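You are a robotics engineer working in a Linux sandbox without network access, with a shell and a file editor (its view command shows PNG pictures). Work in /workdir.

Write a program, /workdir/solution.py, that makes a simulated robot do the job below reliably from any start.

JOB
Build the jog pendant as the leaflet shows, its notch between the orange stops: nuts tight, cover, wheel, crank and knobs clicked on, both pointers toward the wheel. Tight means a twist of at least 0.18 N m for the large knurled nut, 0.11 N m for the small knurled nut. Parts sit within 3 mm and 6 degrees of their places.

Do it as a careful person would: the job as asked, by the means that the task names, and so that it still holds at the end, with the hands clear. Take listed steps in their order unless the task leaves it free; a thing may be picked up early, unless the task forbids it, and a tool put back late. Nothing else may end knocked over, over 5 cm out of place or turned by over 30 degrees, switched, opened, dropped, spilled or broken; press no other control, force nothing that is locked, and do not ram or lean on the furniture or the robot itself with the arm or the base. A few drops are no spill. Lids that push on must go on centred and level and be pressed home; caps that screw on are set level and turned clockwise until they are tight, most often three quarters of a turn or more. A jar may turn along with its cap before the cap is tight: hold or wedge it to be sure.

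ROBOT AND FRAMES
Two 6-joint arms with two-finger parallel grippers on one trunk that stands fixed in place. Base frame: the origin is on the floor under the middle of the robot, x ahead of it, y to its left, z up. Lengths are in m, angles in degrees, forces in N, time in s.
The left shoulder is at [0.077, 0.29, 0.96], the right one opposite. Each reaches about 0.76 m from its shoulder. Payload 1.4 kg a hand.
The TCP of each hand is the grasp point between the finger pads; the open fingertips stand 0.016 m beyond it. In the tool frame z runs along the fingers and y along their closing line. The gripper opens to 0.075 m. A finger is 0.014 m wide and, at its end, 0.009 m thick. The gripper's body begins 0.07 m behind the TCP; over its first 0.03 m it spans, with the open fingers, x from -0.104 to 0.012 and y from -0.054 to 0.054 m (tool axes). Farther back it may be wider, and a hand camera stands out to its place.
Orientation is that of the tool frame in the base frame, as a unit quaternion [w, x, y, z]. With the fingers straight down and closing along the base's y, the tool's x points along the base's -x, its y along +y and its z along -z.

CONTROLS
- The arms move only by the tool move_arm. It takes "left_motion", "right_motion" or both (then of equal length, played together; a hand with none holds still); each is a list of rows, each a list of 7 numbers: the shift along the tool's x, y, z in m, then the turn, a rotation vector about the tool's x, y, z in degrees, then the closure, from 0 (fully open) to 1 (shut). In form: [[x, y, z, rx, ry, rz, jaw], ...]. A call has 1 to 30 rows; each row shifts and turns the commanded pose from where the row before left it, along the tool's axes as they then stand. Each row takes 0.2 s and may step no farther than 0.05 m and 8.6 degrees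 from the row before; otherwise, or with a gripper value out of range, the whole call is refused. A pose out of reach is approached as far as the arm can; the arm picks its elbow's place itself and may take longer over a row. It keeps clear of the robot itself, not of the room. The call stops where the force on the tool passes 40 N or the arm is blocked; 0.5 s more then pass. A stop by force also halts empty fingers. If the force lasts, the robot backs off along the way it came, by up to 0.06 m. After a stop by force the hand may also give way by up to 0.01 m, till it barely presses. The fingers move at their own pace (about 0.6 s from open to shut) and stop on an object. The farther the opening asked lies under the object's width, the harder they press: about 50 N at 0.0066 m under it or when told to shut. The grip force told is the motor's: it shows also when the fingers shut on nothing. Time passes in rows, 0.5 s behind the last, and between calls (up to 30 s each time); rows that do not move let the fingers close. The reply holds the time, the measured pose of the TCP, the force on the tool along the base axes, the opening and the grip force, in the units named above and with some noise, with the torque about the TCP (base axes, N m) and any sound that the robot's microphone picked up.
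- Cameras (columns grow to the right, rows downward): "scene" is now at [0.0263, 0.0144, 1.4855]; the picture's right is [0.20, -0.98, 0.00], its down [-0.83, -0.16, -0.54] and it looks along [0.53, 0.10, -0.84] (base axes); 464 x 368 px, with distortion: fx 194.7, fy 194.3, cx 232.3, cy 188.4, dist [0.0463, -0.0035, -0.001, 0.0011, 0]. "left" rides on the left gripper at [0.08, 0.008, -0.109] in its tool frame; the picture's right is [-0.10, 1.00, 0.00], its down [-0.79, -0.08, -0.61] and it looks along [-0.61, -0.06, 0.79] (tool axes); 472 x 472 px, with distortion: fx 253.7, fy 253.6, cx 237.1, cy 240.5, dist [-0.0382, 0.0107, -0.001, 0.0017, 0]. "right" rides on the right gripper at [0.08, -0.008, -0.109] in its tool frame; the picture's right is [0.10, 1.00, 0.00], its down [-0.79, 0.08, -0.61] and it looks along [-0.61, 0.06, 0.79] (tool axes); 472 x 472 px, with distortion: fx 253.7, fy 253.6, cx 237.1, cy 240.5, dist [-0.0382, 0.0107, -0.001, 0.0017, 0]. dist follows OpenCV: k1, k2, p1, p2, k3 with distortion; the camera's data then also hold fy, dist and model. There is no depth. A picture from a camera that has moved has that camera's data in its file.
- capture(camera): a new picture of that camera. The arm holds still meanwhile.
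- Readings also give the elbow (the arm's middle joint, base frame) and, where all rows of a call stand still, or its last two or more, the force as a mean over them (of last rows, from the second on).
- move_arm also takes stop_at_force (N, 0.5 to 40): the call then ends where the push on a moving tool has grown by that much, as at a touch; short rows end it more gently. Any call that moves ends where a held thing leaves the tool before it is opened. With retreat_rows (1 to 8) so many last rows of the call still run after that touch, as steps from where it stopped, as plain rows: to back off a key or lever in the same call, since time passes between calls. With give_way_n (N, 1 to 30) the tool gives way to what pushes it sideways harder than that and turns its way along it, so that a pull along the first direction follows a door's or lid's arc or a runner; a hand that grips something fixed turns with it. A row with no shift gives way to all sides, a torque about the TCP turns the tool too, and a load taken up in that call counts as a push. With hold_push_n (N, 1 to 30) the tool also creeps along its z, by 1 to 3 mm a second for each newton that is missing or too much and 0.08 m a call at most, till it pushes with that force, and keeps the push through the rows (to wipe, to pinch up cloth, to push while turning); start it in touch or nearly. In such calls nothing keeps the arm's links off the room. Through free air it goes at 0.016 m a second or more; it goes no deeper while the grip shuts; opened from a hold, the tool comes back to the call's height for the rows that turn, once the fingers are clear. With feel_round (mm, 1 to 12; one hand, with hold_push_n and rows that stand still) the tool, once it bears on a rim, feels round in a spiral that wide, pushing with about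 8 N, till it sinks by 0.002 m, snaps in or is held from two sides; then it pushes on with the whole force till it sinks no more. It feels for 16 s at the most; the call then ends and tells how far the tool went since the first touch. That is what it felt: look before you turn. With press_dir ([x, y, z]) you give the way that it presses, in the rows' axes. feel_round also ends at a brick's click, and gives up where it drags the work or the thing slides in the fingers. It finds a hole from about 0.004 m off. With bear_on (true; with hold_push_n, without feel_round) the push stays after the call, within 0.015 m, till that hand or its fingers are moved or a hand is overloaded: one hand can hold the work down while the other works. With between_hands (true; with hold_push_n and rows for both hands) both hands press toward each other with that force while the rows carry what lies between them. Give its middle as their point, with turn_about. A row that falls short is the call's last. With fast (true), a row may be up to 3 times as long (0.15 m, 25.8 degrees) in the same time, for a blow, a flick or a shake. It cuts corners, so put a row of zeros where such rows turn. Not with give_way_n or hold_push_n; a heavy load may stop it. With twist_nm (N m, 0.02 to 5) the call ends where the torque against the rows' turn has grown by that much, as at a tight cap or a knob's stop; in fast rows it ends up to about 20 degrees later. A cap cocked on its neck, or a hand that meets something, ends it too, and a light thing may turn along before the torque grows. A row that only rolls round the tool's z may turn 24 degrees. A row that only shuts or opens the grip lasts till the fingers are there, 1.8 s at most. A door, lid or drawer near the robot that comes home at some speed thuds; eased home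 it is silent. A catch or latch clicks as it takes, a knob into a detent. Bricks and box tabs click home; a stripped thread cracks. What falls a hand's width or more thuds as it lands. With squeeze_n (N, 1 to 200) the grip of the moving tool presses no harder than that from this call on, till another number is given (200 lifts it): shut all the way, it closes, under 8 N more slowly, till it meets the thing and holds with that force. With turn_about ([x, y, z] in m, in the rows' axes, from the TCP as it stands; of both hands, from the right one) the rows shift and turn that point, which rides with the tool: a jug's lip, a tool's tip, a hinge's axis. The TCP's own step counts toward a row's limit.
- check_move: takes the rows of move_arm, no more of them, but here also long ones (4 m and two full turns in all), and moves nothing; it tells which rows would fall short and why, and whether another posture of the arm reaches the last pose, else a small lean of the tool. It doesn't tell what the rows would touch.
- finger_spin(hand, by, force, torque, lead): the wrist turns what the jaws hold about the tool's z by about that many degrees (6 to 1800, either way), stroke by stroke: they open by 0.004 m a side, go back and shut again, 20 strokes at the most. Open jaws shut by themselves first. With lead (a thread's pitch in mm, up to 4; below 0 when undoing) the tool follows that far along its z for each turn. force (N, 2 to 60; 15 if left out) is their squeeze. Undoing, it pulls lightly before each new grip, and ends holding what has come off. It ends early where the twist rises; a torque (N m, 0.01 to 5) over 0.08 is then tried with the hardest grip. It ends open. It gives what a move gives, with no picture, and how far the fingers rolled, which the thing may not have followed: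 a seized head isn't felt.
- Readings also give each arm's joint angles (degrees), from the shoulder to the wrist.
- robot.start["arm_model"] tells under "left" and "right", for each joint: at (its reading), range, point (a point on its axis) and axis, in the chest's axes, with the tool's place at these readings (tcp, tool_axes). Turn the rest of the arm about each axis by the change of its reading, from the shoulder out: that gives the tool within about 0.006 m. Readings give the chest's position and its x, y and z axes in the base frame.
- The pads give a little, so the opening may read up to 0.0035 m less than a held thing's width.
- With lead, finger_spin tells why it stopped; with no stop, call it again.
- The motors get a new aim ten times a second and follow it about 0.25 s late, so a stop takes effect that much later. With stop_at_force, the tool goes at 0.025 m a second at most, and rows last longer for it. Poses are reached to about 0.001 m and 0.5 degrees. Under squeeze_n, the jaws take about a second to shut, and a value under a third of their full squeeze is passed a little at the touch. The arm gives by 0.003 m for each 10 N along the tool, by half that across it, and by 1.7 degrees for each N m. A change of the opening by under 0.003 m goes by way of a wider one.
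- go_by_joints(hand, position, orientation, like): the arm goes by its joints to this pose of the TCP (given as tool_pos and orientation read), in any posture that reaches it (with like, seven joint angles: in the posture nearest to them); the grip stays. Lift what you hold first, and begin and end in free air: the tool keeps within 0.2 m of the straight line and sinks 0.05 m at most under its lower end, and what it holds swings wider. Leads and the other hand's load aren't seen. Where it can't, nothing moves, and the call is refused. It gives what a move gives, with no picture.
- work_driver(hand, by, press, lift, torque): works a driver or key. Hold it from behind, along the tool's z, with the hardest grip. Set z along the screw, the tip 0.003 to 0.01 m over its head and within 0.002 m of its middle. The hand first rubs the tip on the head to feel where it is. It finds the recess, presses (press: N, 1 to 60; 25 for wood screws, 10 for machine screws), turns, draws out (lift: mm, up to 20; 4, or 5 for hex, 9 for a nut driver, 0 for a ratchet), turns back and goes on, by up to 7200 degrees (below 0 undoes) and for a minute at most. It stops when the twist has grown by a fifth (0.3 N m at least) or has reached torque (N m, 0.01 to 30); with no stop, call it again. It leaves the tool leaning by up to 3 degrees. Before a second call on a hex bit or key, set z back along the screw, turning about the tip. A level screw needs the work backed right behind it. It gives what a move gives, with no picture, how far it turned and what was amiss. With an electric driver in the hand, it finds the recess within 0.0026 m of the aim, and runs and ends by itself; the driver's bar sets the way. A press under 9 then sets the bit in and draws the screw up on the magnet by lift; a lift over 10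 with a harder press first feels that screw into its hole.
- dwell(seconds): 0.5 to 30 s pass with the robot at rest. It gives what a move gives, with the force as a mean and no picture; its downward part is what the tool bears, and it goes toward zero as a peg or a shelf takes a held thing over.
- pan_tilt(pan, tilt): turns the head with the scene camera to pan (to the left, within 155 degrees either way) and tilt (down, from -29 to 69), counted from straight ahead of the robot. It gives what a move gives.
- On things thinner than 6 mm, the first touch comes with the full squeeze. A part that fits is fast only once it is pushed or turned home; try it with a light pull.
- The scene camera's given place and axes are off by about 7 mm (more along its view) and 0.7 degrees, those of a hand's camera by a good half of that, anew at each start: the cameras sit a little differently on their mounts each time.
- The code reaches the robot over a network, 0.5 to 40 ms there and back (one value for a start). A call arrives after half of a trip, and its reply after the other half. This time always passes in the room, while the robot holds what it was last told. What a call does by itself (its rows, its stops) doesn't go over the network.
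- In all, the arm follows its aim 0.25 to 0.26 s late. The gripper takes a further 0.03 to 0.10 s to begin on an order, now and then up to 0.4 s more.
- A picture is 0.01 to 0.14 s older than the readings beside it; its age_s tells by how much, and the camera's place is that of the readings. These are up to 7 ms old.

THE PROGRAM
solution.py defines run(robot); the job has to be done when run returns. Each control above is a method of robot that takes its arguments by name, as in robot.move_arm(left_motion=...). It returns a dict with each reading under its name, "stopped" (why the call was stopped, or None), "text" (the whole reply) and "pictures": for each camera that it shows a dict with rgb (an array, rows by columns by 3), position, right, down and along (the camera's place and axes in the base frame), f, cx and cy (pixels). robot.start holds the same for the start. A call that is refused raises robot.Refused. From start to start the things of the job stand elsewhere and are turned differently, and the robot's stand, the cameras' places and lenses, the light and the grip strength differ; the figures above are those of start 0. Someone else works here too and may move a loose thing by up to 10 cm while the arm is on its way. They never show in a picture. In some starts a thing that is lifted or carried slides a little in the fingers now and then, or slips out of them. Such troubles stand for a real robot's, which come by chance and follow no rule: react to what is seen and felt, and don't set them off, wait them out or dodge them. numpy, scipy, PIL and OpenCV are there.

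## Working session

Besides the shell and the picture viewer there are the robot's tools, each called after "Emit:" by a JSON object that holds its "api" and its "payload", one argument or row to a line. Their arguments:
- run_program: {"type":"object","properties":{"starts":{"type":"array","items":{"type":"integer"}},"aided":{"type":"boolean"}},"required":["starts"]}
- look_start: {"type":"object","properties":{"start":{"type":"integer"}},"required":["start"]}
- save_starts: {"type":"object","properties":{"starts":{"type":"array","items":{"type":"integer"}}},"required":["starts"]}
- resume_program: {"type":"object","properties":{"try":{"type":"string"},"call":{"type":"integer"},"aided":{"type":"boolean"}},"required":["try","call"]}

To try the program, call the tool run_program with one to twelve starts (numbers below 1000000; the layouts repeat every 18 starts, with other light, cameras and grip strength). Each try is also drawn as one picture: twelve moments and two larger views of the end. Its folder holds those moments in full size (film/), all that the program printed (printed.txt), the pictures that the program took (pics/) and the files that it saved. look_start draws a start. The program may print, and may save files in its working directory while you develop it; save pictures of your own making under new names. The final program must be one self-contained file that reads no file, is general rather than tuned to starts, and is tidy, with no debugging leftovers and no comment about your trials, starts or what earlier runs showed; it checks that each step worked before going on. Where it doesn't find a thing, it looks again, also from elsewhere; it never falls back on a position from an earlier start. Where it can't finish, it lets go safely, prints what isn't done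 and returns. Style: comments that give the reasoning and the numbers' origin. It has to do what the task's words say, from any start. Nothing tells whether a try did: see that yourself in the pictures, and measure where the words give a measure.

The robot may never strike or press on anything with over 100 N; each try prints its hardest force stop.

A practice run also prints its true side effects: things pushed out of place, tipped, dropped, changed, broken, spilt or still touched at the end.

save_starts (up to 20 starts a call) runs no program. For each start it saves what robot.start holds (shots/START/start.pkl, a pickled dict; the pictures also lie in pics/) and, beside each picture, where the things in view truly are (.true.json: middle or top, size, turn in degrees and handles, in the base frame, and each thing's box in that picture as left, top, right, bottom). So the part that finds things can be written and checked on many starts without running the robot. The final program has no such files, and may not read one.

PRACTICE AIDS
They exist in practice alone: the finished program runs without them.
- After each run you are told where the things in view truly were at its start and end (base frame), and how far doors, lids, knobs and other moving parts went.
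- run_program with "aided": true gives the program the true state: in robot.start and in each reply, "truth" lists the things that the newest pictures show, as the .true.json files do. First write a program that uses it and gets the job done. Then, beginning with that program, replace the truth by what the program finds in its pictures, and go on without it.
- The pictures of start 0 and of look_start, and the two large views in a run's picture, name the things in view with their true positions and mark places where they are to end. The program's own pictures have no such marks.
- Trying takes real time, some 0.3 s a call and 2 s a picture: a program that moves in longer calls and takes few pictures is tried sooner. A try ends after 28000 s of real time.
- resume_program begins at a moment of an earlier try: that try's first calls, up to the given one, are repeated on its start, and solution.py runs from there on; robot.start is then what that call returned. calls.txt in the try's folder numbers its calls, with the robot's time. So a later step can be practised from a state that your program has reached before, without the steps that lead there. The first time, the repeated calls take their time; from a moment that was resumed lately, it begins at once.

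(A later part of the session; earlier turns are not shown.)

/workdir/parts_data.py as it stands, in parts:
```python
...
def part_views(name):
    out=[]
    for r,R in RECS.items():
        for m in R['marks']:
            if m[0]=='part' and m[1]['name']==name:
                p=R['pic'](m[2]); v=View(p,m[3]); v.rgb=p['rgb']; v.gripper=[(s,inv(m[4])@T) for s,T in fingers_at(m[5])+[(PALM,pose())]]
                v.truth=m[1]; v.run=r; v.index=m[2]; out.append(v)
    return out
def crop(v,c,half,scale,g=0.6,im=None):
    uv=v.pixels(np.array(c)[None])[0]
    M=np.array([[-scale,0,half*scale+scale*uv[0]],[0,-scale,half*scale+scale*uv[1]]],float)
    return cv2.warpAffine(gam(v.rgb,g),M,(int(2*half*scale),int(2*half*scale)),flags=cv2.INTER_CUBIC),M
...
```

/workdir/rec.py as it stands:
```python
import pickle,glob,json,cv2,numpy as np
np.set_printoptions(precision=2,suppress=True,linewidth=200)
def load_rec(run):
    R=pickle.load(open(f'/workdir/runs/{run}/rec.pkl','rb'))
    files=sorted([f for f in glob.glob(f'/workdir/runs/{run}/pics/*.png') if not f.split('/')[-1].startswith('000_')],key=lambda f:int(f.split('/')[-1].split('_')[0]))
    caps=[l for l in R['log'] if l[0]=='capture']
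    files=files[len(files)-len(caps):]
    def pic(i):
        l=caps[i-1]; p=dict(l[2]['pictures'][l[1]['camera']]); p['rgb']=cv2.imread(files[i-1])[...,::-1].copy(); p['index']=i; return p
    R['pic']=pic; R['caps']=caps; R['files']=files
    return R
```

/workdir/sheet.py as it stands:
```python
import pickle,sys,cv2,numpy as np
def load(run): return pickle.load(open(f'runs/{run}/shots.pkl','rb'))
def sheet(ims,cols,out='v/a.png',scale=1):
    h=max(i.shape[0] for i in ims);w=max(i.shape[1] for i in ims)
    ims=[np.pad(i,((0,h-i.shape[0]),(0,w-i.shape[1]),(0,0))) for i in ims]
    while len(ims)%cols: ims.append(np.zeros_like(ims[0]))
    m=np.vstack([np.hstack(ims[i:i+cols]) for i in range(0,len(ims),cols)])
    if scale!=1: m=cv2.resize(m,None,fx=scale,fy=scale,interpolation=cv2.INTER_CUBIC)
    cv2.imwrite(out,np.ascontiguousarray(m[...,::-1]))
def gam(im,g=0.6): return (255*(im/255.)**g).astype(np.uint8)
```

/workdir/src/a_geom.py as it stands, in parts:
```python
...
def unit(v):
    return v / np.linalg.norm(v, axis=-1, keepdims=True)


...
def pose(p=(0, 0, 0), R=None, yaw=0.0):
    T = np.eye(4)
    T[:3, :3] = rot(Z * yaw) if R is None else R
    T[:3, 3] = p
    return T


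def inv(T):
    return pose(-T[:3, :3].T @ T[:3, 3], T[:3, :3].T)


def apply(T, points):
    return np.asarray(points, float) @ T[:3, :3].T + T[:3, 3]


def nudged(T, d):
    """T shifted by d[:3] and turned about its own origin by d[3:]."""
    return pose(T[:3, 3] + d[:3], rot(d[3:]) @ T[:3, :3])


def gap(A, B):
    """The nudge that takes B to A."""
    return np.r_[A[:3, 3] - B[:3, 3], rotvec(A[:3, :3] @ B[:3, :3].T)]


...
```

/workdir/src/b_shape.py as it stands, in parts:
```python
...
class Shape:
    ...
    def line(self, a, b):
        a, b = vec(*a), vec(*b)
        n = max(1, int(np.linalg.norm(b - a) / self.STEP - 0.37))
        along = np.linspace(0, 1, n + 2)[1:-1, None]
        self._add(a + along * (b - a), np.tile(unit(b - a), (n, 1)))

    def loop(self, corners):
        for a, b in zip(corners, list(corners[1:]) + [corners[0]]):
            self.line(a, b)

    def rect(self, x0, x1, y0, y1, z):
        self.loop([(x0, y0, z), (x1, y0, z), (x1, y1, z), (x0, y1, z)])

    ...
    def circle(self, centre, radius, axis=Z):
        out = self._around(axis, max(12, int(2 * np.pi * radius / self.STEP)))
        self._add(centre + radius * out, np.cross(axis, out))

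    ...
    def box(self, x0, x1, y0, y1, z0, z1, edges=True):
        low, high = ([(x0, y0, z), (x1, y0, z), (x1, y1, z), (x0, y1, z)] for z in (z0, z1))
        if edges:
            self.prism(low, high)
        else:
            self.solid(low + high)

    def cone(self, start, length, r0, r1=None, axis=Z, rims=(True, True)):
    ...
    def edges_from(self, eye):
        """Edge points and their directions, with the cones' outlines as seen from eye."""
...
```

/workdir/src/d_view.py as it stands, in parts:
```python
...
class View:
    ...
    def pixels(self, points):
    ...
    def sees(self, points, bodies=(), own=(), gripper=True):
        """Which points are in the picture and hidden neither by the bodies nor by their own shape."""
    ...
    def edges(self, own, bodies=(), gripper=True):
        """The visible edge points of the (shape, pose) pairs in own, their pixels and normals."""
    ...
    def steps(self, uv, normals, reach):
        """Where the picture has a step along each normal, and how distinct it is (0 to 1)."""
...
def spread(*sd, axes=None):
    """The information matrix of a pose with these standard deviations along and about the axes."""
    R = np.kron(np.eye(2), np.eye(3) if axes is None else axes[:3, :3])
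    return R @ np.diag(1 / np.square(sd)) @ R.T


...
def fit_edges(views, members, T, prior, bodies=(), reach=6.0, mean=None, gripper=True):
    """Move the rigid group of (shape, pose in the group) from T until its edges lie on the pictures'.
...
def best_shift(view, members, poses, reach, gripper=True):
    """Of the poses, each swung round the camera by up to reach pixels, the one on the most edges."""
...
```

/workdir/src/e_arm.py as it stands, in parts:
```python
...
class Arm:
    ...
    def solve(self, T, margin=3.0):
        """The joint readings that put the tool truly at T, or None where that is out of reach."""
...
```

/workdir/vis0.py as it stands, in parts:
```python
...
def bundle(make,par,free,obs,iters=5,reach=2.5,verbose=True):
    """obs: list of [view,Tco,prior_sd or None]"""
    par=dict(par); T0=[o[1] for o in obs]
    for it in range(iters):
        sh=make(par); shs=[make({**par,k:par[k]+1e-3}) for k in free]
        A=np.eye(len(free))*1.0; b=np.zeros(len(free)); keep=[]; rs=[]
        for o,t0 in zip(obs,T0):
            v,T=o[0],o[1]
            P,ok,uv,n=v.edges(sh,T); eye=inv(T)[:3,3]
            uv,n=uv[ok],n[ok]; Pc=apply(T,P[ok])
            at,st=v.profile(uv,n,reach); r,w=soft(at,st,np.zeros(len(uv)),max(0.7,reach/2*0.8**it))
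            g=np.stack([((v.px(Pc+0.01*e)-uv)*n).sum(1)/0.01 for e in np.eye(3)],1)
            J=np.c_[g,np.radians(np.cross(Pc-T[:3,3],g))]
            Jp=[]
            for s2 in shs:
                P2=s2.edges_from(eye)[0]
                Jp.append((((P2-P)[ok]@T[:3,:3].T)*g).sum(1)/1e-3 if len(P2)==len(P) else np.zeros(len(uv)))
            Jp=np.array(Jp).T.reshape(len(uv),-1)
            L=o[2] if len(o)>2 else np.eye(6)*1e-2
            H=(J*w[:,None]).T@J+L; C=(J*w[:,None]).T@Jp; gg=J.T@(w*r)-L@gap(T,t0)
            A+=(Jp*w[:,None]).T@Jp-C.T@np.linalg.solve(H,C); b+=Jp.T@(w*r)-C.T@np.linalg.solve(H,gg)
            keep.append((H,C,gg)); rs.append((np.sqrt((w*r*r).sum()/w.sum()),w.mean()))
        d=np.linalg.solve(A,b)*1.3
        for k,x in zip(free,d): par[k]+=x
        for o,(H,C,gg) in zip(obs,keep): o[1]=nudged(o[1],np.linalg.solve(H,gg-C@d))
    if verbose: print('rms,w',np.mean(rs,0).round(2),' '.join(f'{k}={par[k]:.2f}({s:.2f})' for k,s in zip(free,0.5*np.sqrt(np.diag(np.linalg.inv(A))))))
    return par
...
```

View /workdir/v/a.png

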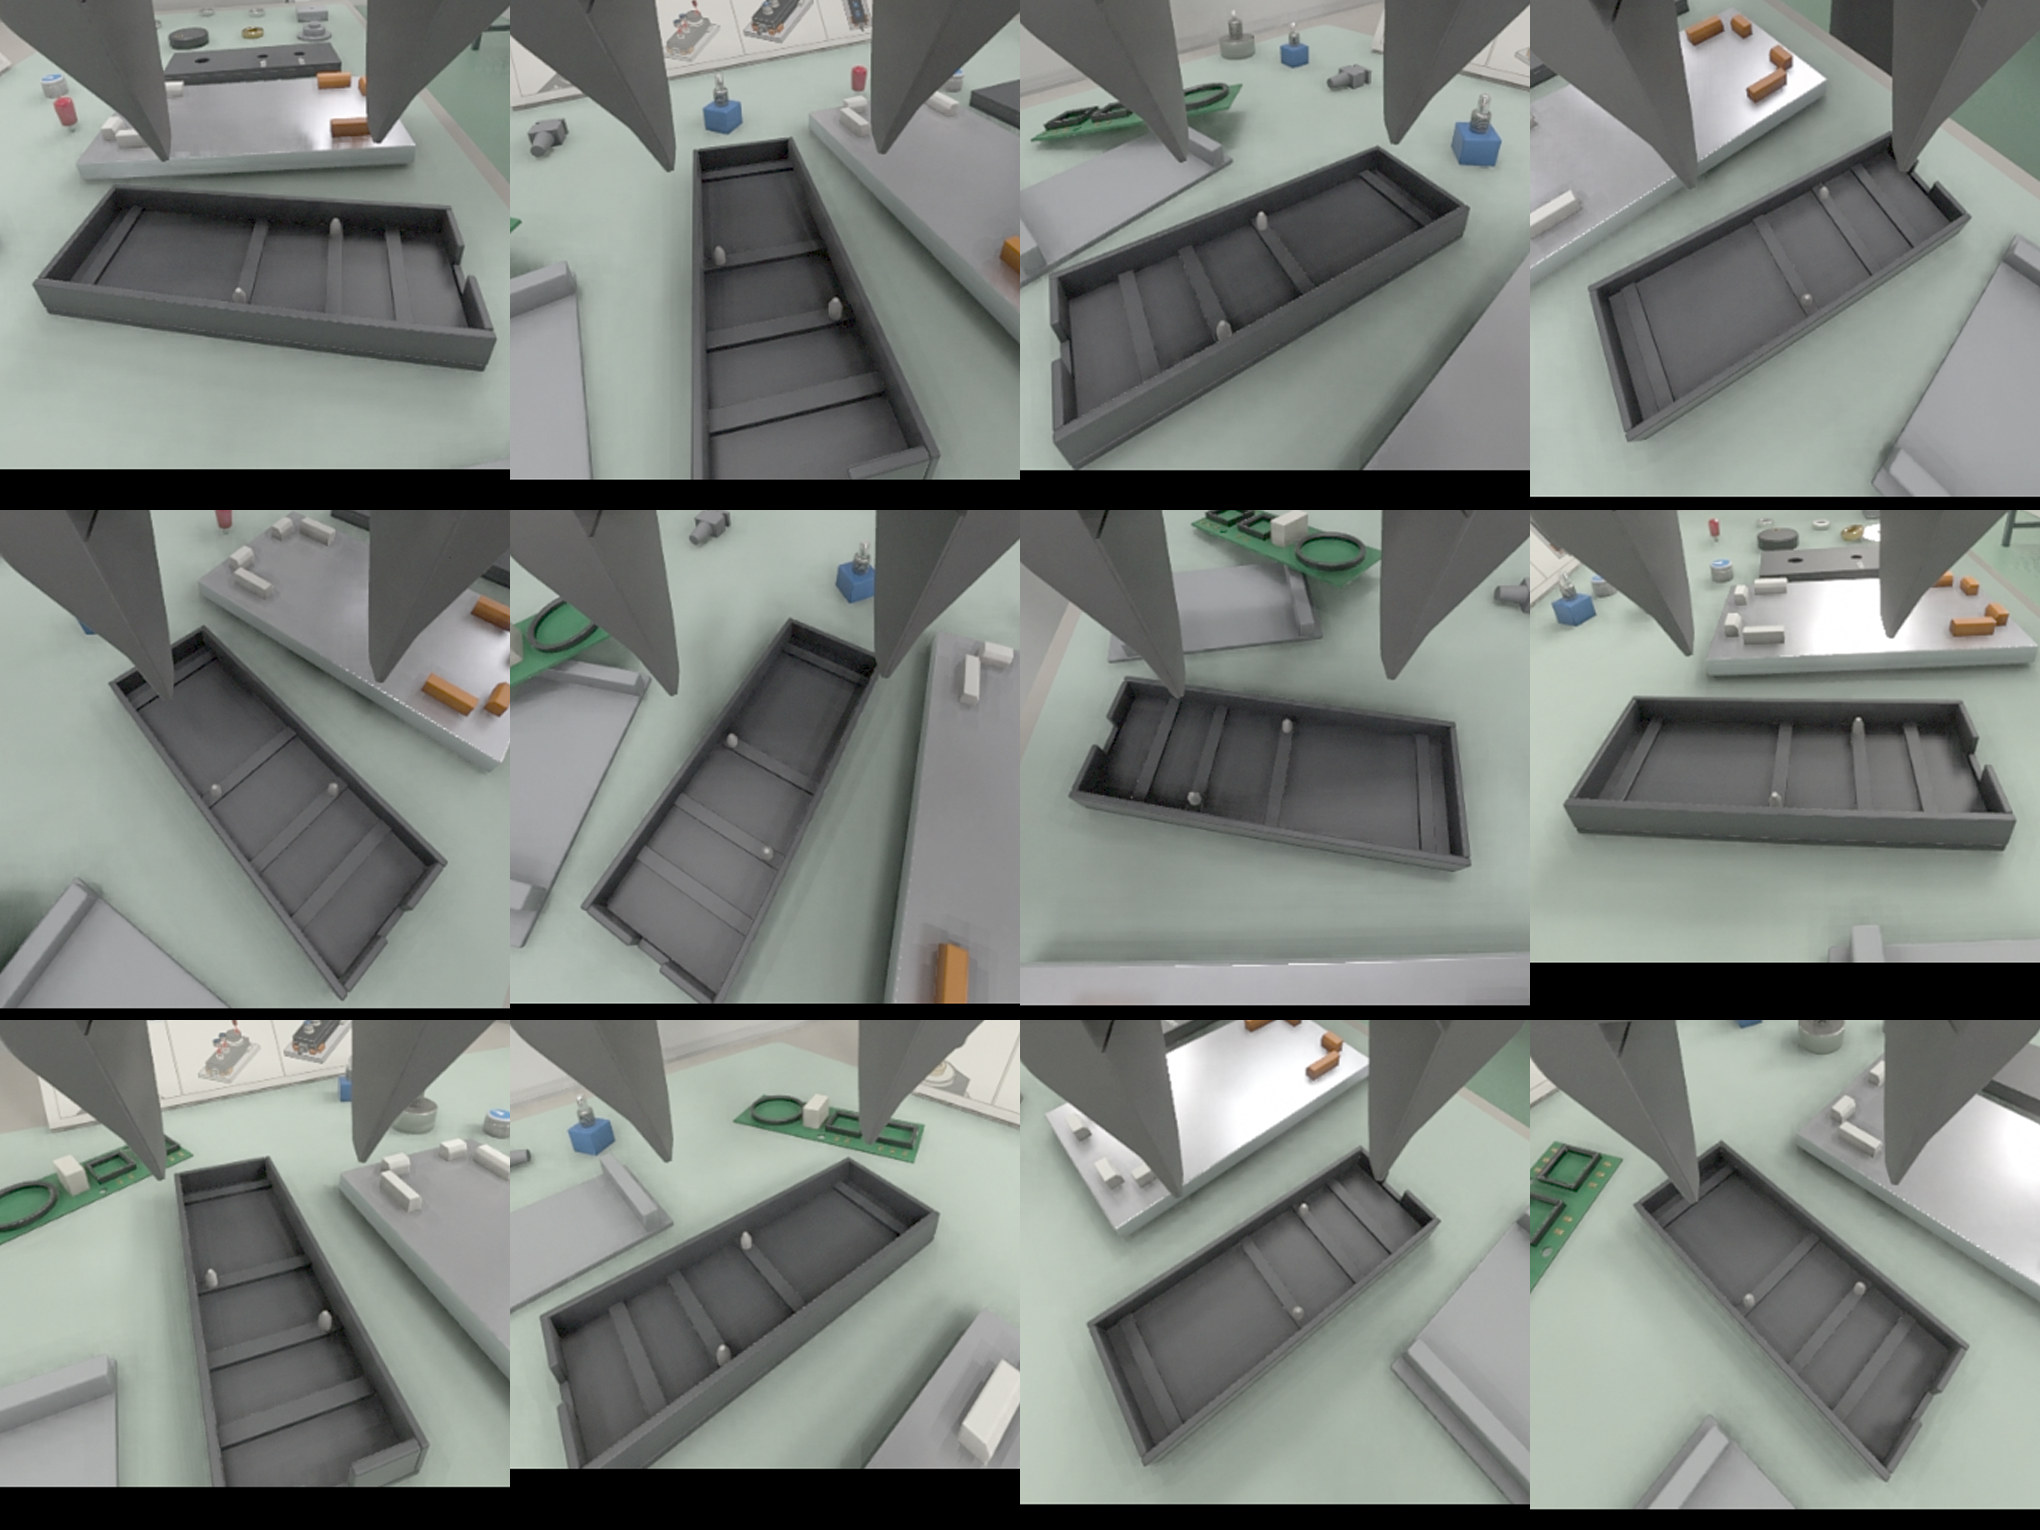

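```bash
cd /workdir; cat > meas.py <<'EOF'
from parts_data import *
def truth_pose(t,z=None):
    c=np.array(t['centre'])*1000; c[2]=t['foot_top_z'][0]*1000 if z is None else z
    return pose(c,yaw=t['yaw']+90)
def ortho(v,T,z,xr,yr,scale=6,g=0.6,grid=10):
    xs=np.arange(xr[0],xr[1],1/scale); ys=np.arange(yr[1],yr[0],-1/scale)
    P=np.stack([*np.meshgrid(xs,ys),np.full((len(ys),len(xs)),z)],-1)
    uv=v.pixels(apply(T,P)).astype(np.float32)
    im=cv2.remap(gam(v.rgb,g),uv[...,0],uv[...,1],cv2.INTER_CUBIC)
    if grid:
        for x in np.arange(np.ceil(xr[0]/grid)*grid,xr[1],grid):
            for y in np.arange(np.ceil(yr[0]/grid)*grid,yr[1],grid):
                cv2.circle(im,(int((x-xr[0])*scale),int((yr[1]-y)*scale)),3 if x==0 or y==0 else 1,(255,0,255),-1)
    return im
def side(v,T,half,z0,z1,scale=10,g=0.6,grid=5):
    """rectified on the vertical plane through the axis facing the camera"""
    e=apply(inv(T),v.cam[:3,3]); u=unit(np.cross(Z,e))
    xs=np.arange(-half,half,1/scale); zs=np.arange(z1,z0,-1/scale)
    A,B=np.meshgrid(xs,zs); P=A[...,None]*u+B[...,None]*Z
    uv=v.pixels(apply(T,P)).astype(np.float32)
    im=cv2.remap(gam(v.rgb,g),uv[...,0],uv[...,1],cv2.INTER_CUBIC)
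    for x in np.arange(np.ceil(-half/grid)*grid,half,grid):
        for y in np.arange(np.ceil(z0/grid)*grid,z1,grid):
            cv2.circle(im,(int((x+half)*scale),int((z1-y)*scale)),2 if x==0 or y==0 else 1,(255,0,255),-1)
    return im
def over(v,items,half=None,scale=3,g=0.55,bodies=(),c=None):
    c=apply(items[0][1],items[0][0].corners.mean(0)) if c is None else c
    im,M=crop(v,c,half,scale,g)
    _,uv,_=v.edges(items,bodies)
    for u in uv@M[:,:2].T+M[:,2]: cv2.circle(im,tuple(np.round(u*8).astype(int)),7,(255,0,255),-1,cv2.LINE_AA,3)
    return im
def raw_edges(v,sh,T,bodies=()):
    eye=apply(inv(T),v.cam[:3,3]); p,t=sh.edges_from(eye); P=apply(T,p); t=t@T[:3,:3].T
    ok=(np.linalg.norm(np.cross(t,unit(P-v.cam[:3,3])),axis=1)>0.2)&v.sees(P,bodies,[(sh,T)])
    uv=v.pixels(P); a=unit(v.pixels(P+0.1*t)-uv+1e-12)
    return p,P,ok,uv,a[:,::-1]*(-1,1),eye
def bundle(make,par,free,obs,iters=6,reach=2.5,verbose=True):
    """obs: list of [view,T,information,mean]"""
    par=dict(par)
    for it in range(iters):
        sh=make(par); shs=[make({**par,k:par[k]+1e-3}) for k in free]
        A=np.eye(len(free))*1.0; b=np.zeros(len(free)); keep=[]; rs=[]
        for o in obs:
            v,T,L,t0=o[:4]
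            p,P,ok,uv,n,eye=raw_edges(v,sh,T,o[4] if len(o)>4 else ()); P,uv,n=P[ok],uv[ok],n[ok]
            if len(P)<5: keep.append(None); continue
            at,st=v.steps(uv,n,reach); sig=max(0.7,reach/2*0.8**it)
            w=st*np.exp(-0.5*(at/sig)**2); tot=w.sum(1); r=(w*at).sum(1)/(tot+1e-9); w=tot/(tot+.25)
            g=np.stack([((v.pixels(P+0.01*e)-uv)*n).sum(1)/0.01 for e in np.eye(3)],1)
            J=np.c_[g,np.radians(np.cross(P-T[:3,3],g))]
            Jp=[]
            for s2 in shs:
                p2=s2.edges_from(eye)[0]
                Jp.append((((p2-p)[ok]@T[:3,:3].T)*g).sum(1)/1e-3 if len(p2)==len(p) else np.zeros(len(uv)))
            Jp=np.array(Jp).T.reshape(len(uv),-1)
            H=(J*w[:,None]).T@J+L; C=(J*w[:,None]).T@Jp; gg=J.T@(w*r)-L@gap(T,t0)
            A+=(Jp*w[:,None]).T@Jp-C.T@np.linalg.solve(H,C); b+=Jp.T@(w*r)-C.T@np.linalg.solve(H,gg)
            keep.append((H,C,gg)); rs.append((np.sqrt((w*r*r).sum()/w.sum()),w.mean()))
        d=np.linalg.solve(A,b)*1.3
        for k,x in zip(free,d): par[k]+=x
        for o,k in zip(obs,keep):
            if k: o[1]=nudged(o[1],np.linalg.solve(k[0],k[2]-k[1]@d))
    if verbose: print('rms,w',np.mean(rs,0).round(2),' '.join(f'{k}={par[k]:.2f}({s:.2f})' for k,s in zip(free,0.5*np.sqrt(np.diag(np.linalg.inv(A))))))
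    return par
def start_obs(vs,sh,poses,sd=(2,2,1,.5,.5,1),reach=12):
    obs=[]
    for v,T0 in zip(vs,poses):
        T=best_shift(v,[(sh,pose())],[T0],reach)
        f=fit_edges([v],[(sh,pose())],pose(T[:3,3],T0[:3,:3]),spread(*sd),mean=T0,reach=5)
        obs.append([v,f.T,spread(*sd),T0])
    return obs
EOF
cat > m_shell.py <<'EOF'
from meas import *
def make(p):
    s=Shape(); L,W,H,t=p['L'],p['W'],p['H'],p['t']
    s.box(-L,L,-W,W,0,p['fl'],edges=False)
    for y0,y1 in((-W,-W+t),(W-t,W)): s.box(-L,L,y0,y1,0,H,edges=False)
    s.box(L-t,L,-W,W,0,H,edges=False)
    s.rect(-L,L,-W,W,0)
    for sx in(-1,1):
        for sy in(-1,1): s.line((sx*L,sy*W,0),(sx*L,sy*W,H))
    for l,w in((L,W),(L-t,W-t)):
        s.loop([(l,-w,H),(l,w,H),(-l,w,H),(-l,p['n'],H),(-l,p['n'],p['nz']),(-l,-p['n'],p['nz']),(-l,-p['n'],H),(-l,-w,H)])
    for y0,y1,z in((-W,-p['n'],H),(p['n'],W,H),(-W,W,p['nz'])): s.box(-L,-L+t,y0,y1,0,z,edges=False)
    if p.get('ribs'):
      for k in range(4):
        x=p['r%d'%k]; s.box(x-p['rw'],x+p['rw'],-W+t,W-t,p['fl'],p['rz'],edges=False)
        for e in(-1,1): s.line((x+e*p['rw'],-W+t,p['rz']),(x+e*p['rw'],W-t,p['rz']))
      for x,y in((p['p0x'],p['p0y']),(p['p1x'],p['p1y'])):
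        s.cone((x,y,p['rz']),p['ph'],p['pr'],rims=(True,False)); s.cone((x,y,p['rz']+p['ph']),p['pc'],p['pr'],p['pt'],rims=(False,True))
    return s
par=dict(L=78,W=29,H=18,t=2.5,fl=2,n=6,nz=8)
vs=part_views('back shell')
obs=start_obs(vs,make(par),[truth_pose(v.truth,740) for v in vs])
if __name__=='__main__':
    for _ in range(2): par=bundle(make,par,['H','t','n','nz','W'],obs)
    print([gap(o[1],o[3]).round(1).tolist() for o in obs])
    sheet([ortho(o[0],o[1],5,(-90,90),(-35,35),5) for o in obs[3:7]+obs[10:14]],2)
EOF
python3 m_shell.py
```

```text
rms,w [0.32 0.69] H=17.12(0.04) t=2.64(0.01) n=6.62(0.04) nz=7.11(0.09) W=28.83(0.01)
rms,w [0.31 0.69] H=17.12(0.04) t=2.64(0.01) n=6.65(0.04) nz=7.13(0.09) W=28.84(0.01)
[[-1.3, 0.6, -0.6, 0.2, 0.7, 0.4], [-1.6, -0.1, 0.7, 0.3, -0.2, 0.4], [0.5, 0.1, 0.1, 0.2, 0.1, 0.2], [-1.1, 2.2, 0.1, 0.3, 0.5, 0.3], [-0.5, 1.2, 1.0, -0.3, 0.6, 0.5], [-0.3, 0.8, 0.3, 1.1, 0.6, 0.5], [-1.0, 0.7, -0.9, 0.6, 0.1, 0.1], [-1.1, -2.3, -0.0, 0.1, 0.3, -0.1], [-0.9, -0.5, 0.2, 0.7, -0.8, 0.3], [-1.9, 0.9, 0.7, -0.4, -0.6, -0.4], [-1.5, 0.5, -0.4, 0.4, -0.1, 0.1], [0.7, -0.2, -0.3, -1.0, -0.5, 0.4], [0.5, 1.2, 0.1, 0.0, 0.4, 0.1], [-0.6, 2.0, -1.1, 0.0, 0.1, -0.1], [-3.8, -0.8, -1.6, 0.3, 0.2, 0.3], [-3.0, -0.8, -0.6, 0.5, 0.3, 0.2], [-4.5, 1.6, -0.8, 0.3, 0.2, -0.1], [-2.6, -1.4, -0.7, 0.1, 0.1, 0.0], [-3.4, 0.3, -0.5, -0.3, 0.5, 0.1], [-6.5, 1.5, -0.6, -1.8, -0.2, 0.0], [-5.7, 2.0, -2.8, 0.6, 0.2, 0.0]]
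```

View /workdir/v/a.png

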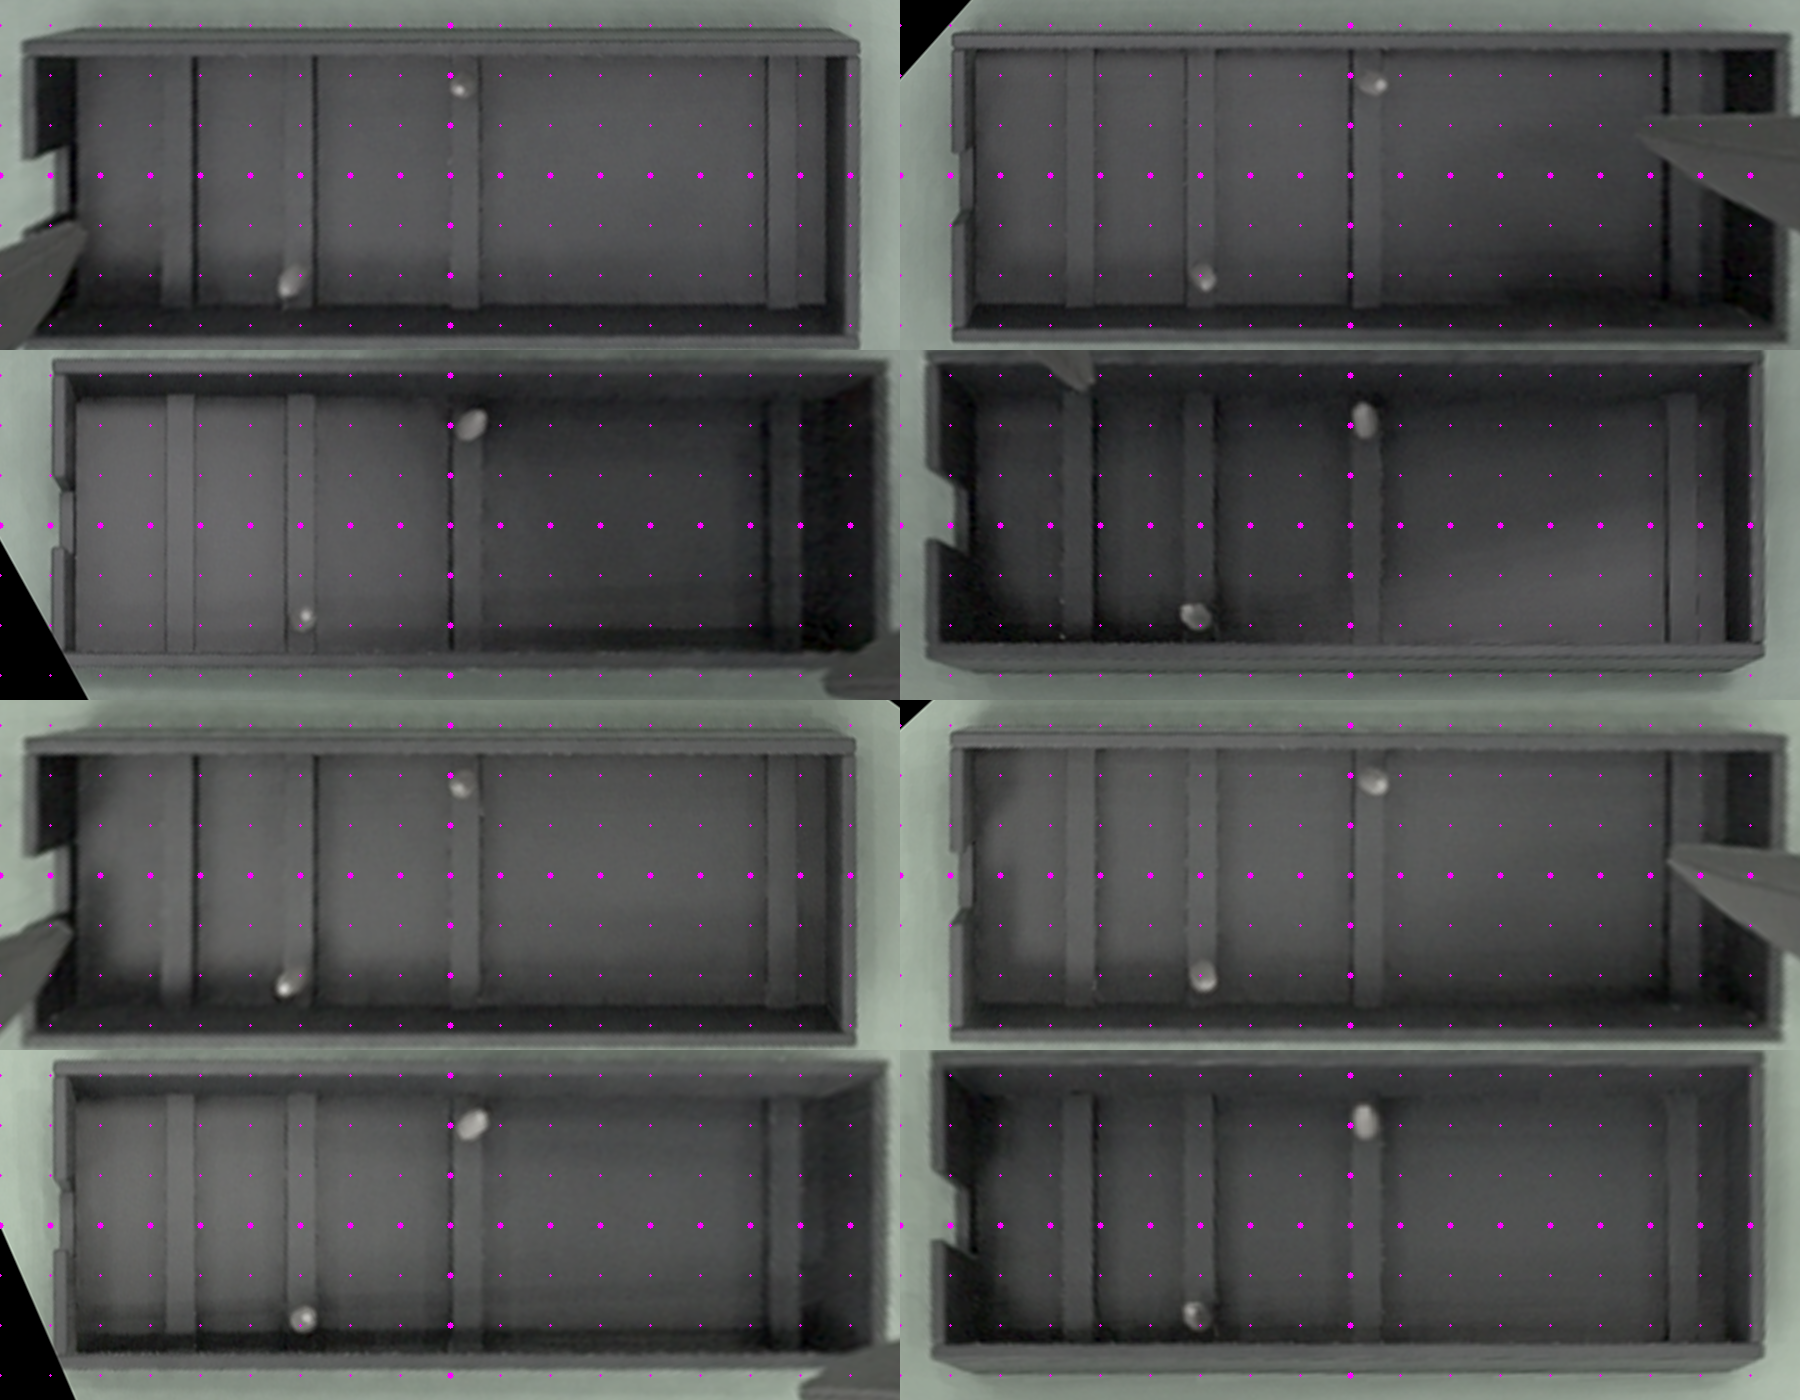

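```bash
cd /workdir; cat > m_shell2.py <<'EOF'
from m_shell import *
par.update(H=17.12,t=2.64,n=6.65,nz=7.1,W=28.84)
par=bundle(make,par,['H','t','n','nz','W'],obs)
par.update(ribs=1,r0=-54.3,r1=-29.8,r2=3.3,r3=66.7,rw=2.9,rz=4,p0x=3.3,p0y=19.5,p1x=-29.8,p1y=-19.5,ph=4,pr=2.3,pc=4,pt=0.8)
for _ in range(3): par=bundle(make,par,'H t n nz W r0 r1 r2 r3 rw rz p0x p0y p1x p1y ph pr pc pt'.split(),obs)
sh=make(par)
sheet([over(o[0],[(sh,o[1])],150,3) for o in (obs[0],obs[1],obs[2],obs[9])],2)
vs=part_views('circuit board')
print([(v.run,v.truth['tilt']) for v in vs])
sheet([crop(v,np.array(v.truth['centre'])*1000,150,1.65,0.7)[0] for v in vs[:]],4,'v/b.png')
EOF
python3 m_shell2.py
```

```text
rms,w [0.32 0.69] H=17.11(0.04) t=2.64(0.01) n=6.58(0.04) nz=7.10(0.09) W=28.84(0.01)
rms,w [0.34 0.65] H=17.10(0.03) t=2.63(0.01) n=6.59(0.04) nz=7.08(0.09) W=28.84(0.01) r0=-54.06(0.02) r1=-30.01(0.02) r2=3.05(0.02) r3=66.07(0.03) rw=2.75(0.01) rz=6.50(0.05) p0x=3.10(0.03) p0y=18.95(0.03) p1x=-30.04(0.03) p1y=-18.99(0.03) ph=4.39(0.17) pr=2.17(0.02) pc=3.00(0.18) pt=0.97(0.02)
rms,w [0.35 0.66] H=17.07(0.03) t=2.63(0.01) n=6.61(0.04) nz=7.04(0.09) W=28.85(0.01) r0=-54.01(0.02) r1=-30.04(0.02) r2=3.02(0.02) r3=65.98(0.03) rw=2.74(0.01) rz=6.59(0.05) p0x=3.09(0.03) p0y=18.96(0.03) p1x=-30.03(0.03) p1y=-19.02(0.03) ph=4.33(0.17) pr=2.18(0.02) pc=2.95(0.18) pt=0.97(0.02)
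rms,w [0.34 0.67] H=17.10(0.03) t=2.63(0.50) n=6.65(0.04) nz=7.13(0.09) W=28.84(0.01) r0=-54.04(0.02) r1=-30.03(0.02) r2=3.06(0.02) r3=66.00(0.03) rw=2.75(0.01) rz=6.54(0.05) p0x=3.11(0.03) p0y=18.96(0.03) p1x=-30.03(0.03) p1y=-19.00(0.03) ph=4.37(0.17) pr=2.16(0.02) pc=2.95(0.18) pt=0.96(0.02)
[('009_start5', 12), ('009_start5', 12), ('009_start5', 12), ('009_start5', 12), ('009_start5', 12), ('009_start5', 12), ('009_start5', 12), ('010_start0', 0), ('010_start0', 0), ('010_start4', 0), ('010_start4', 0), ('010_start4', 0), ('010_start4', 0), ('010_start4', 0), ('010_start4', 0), ('010_start4', 0)]
```

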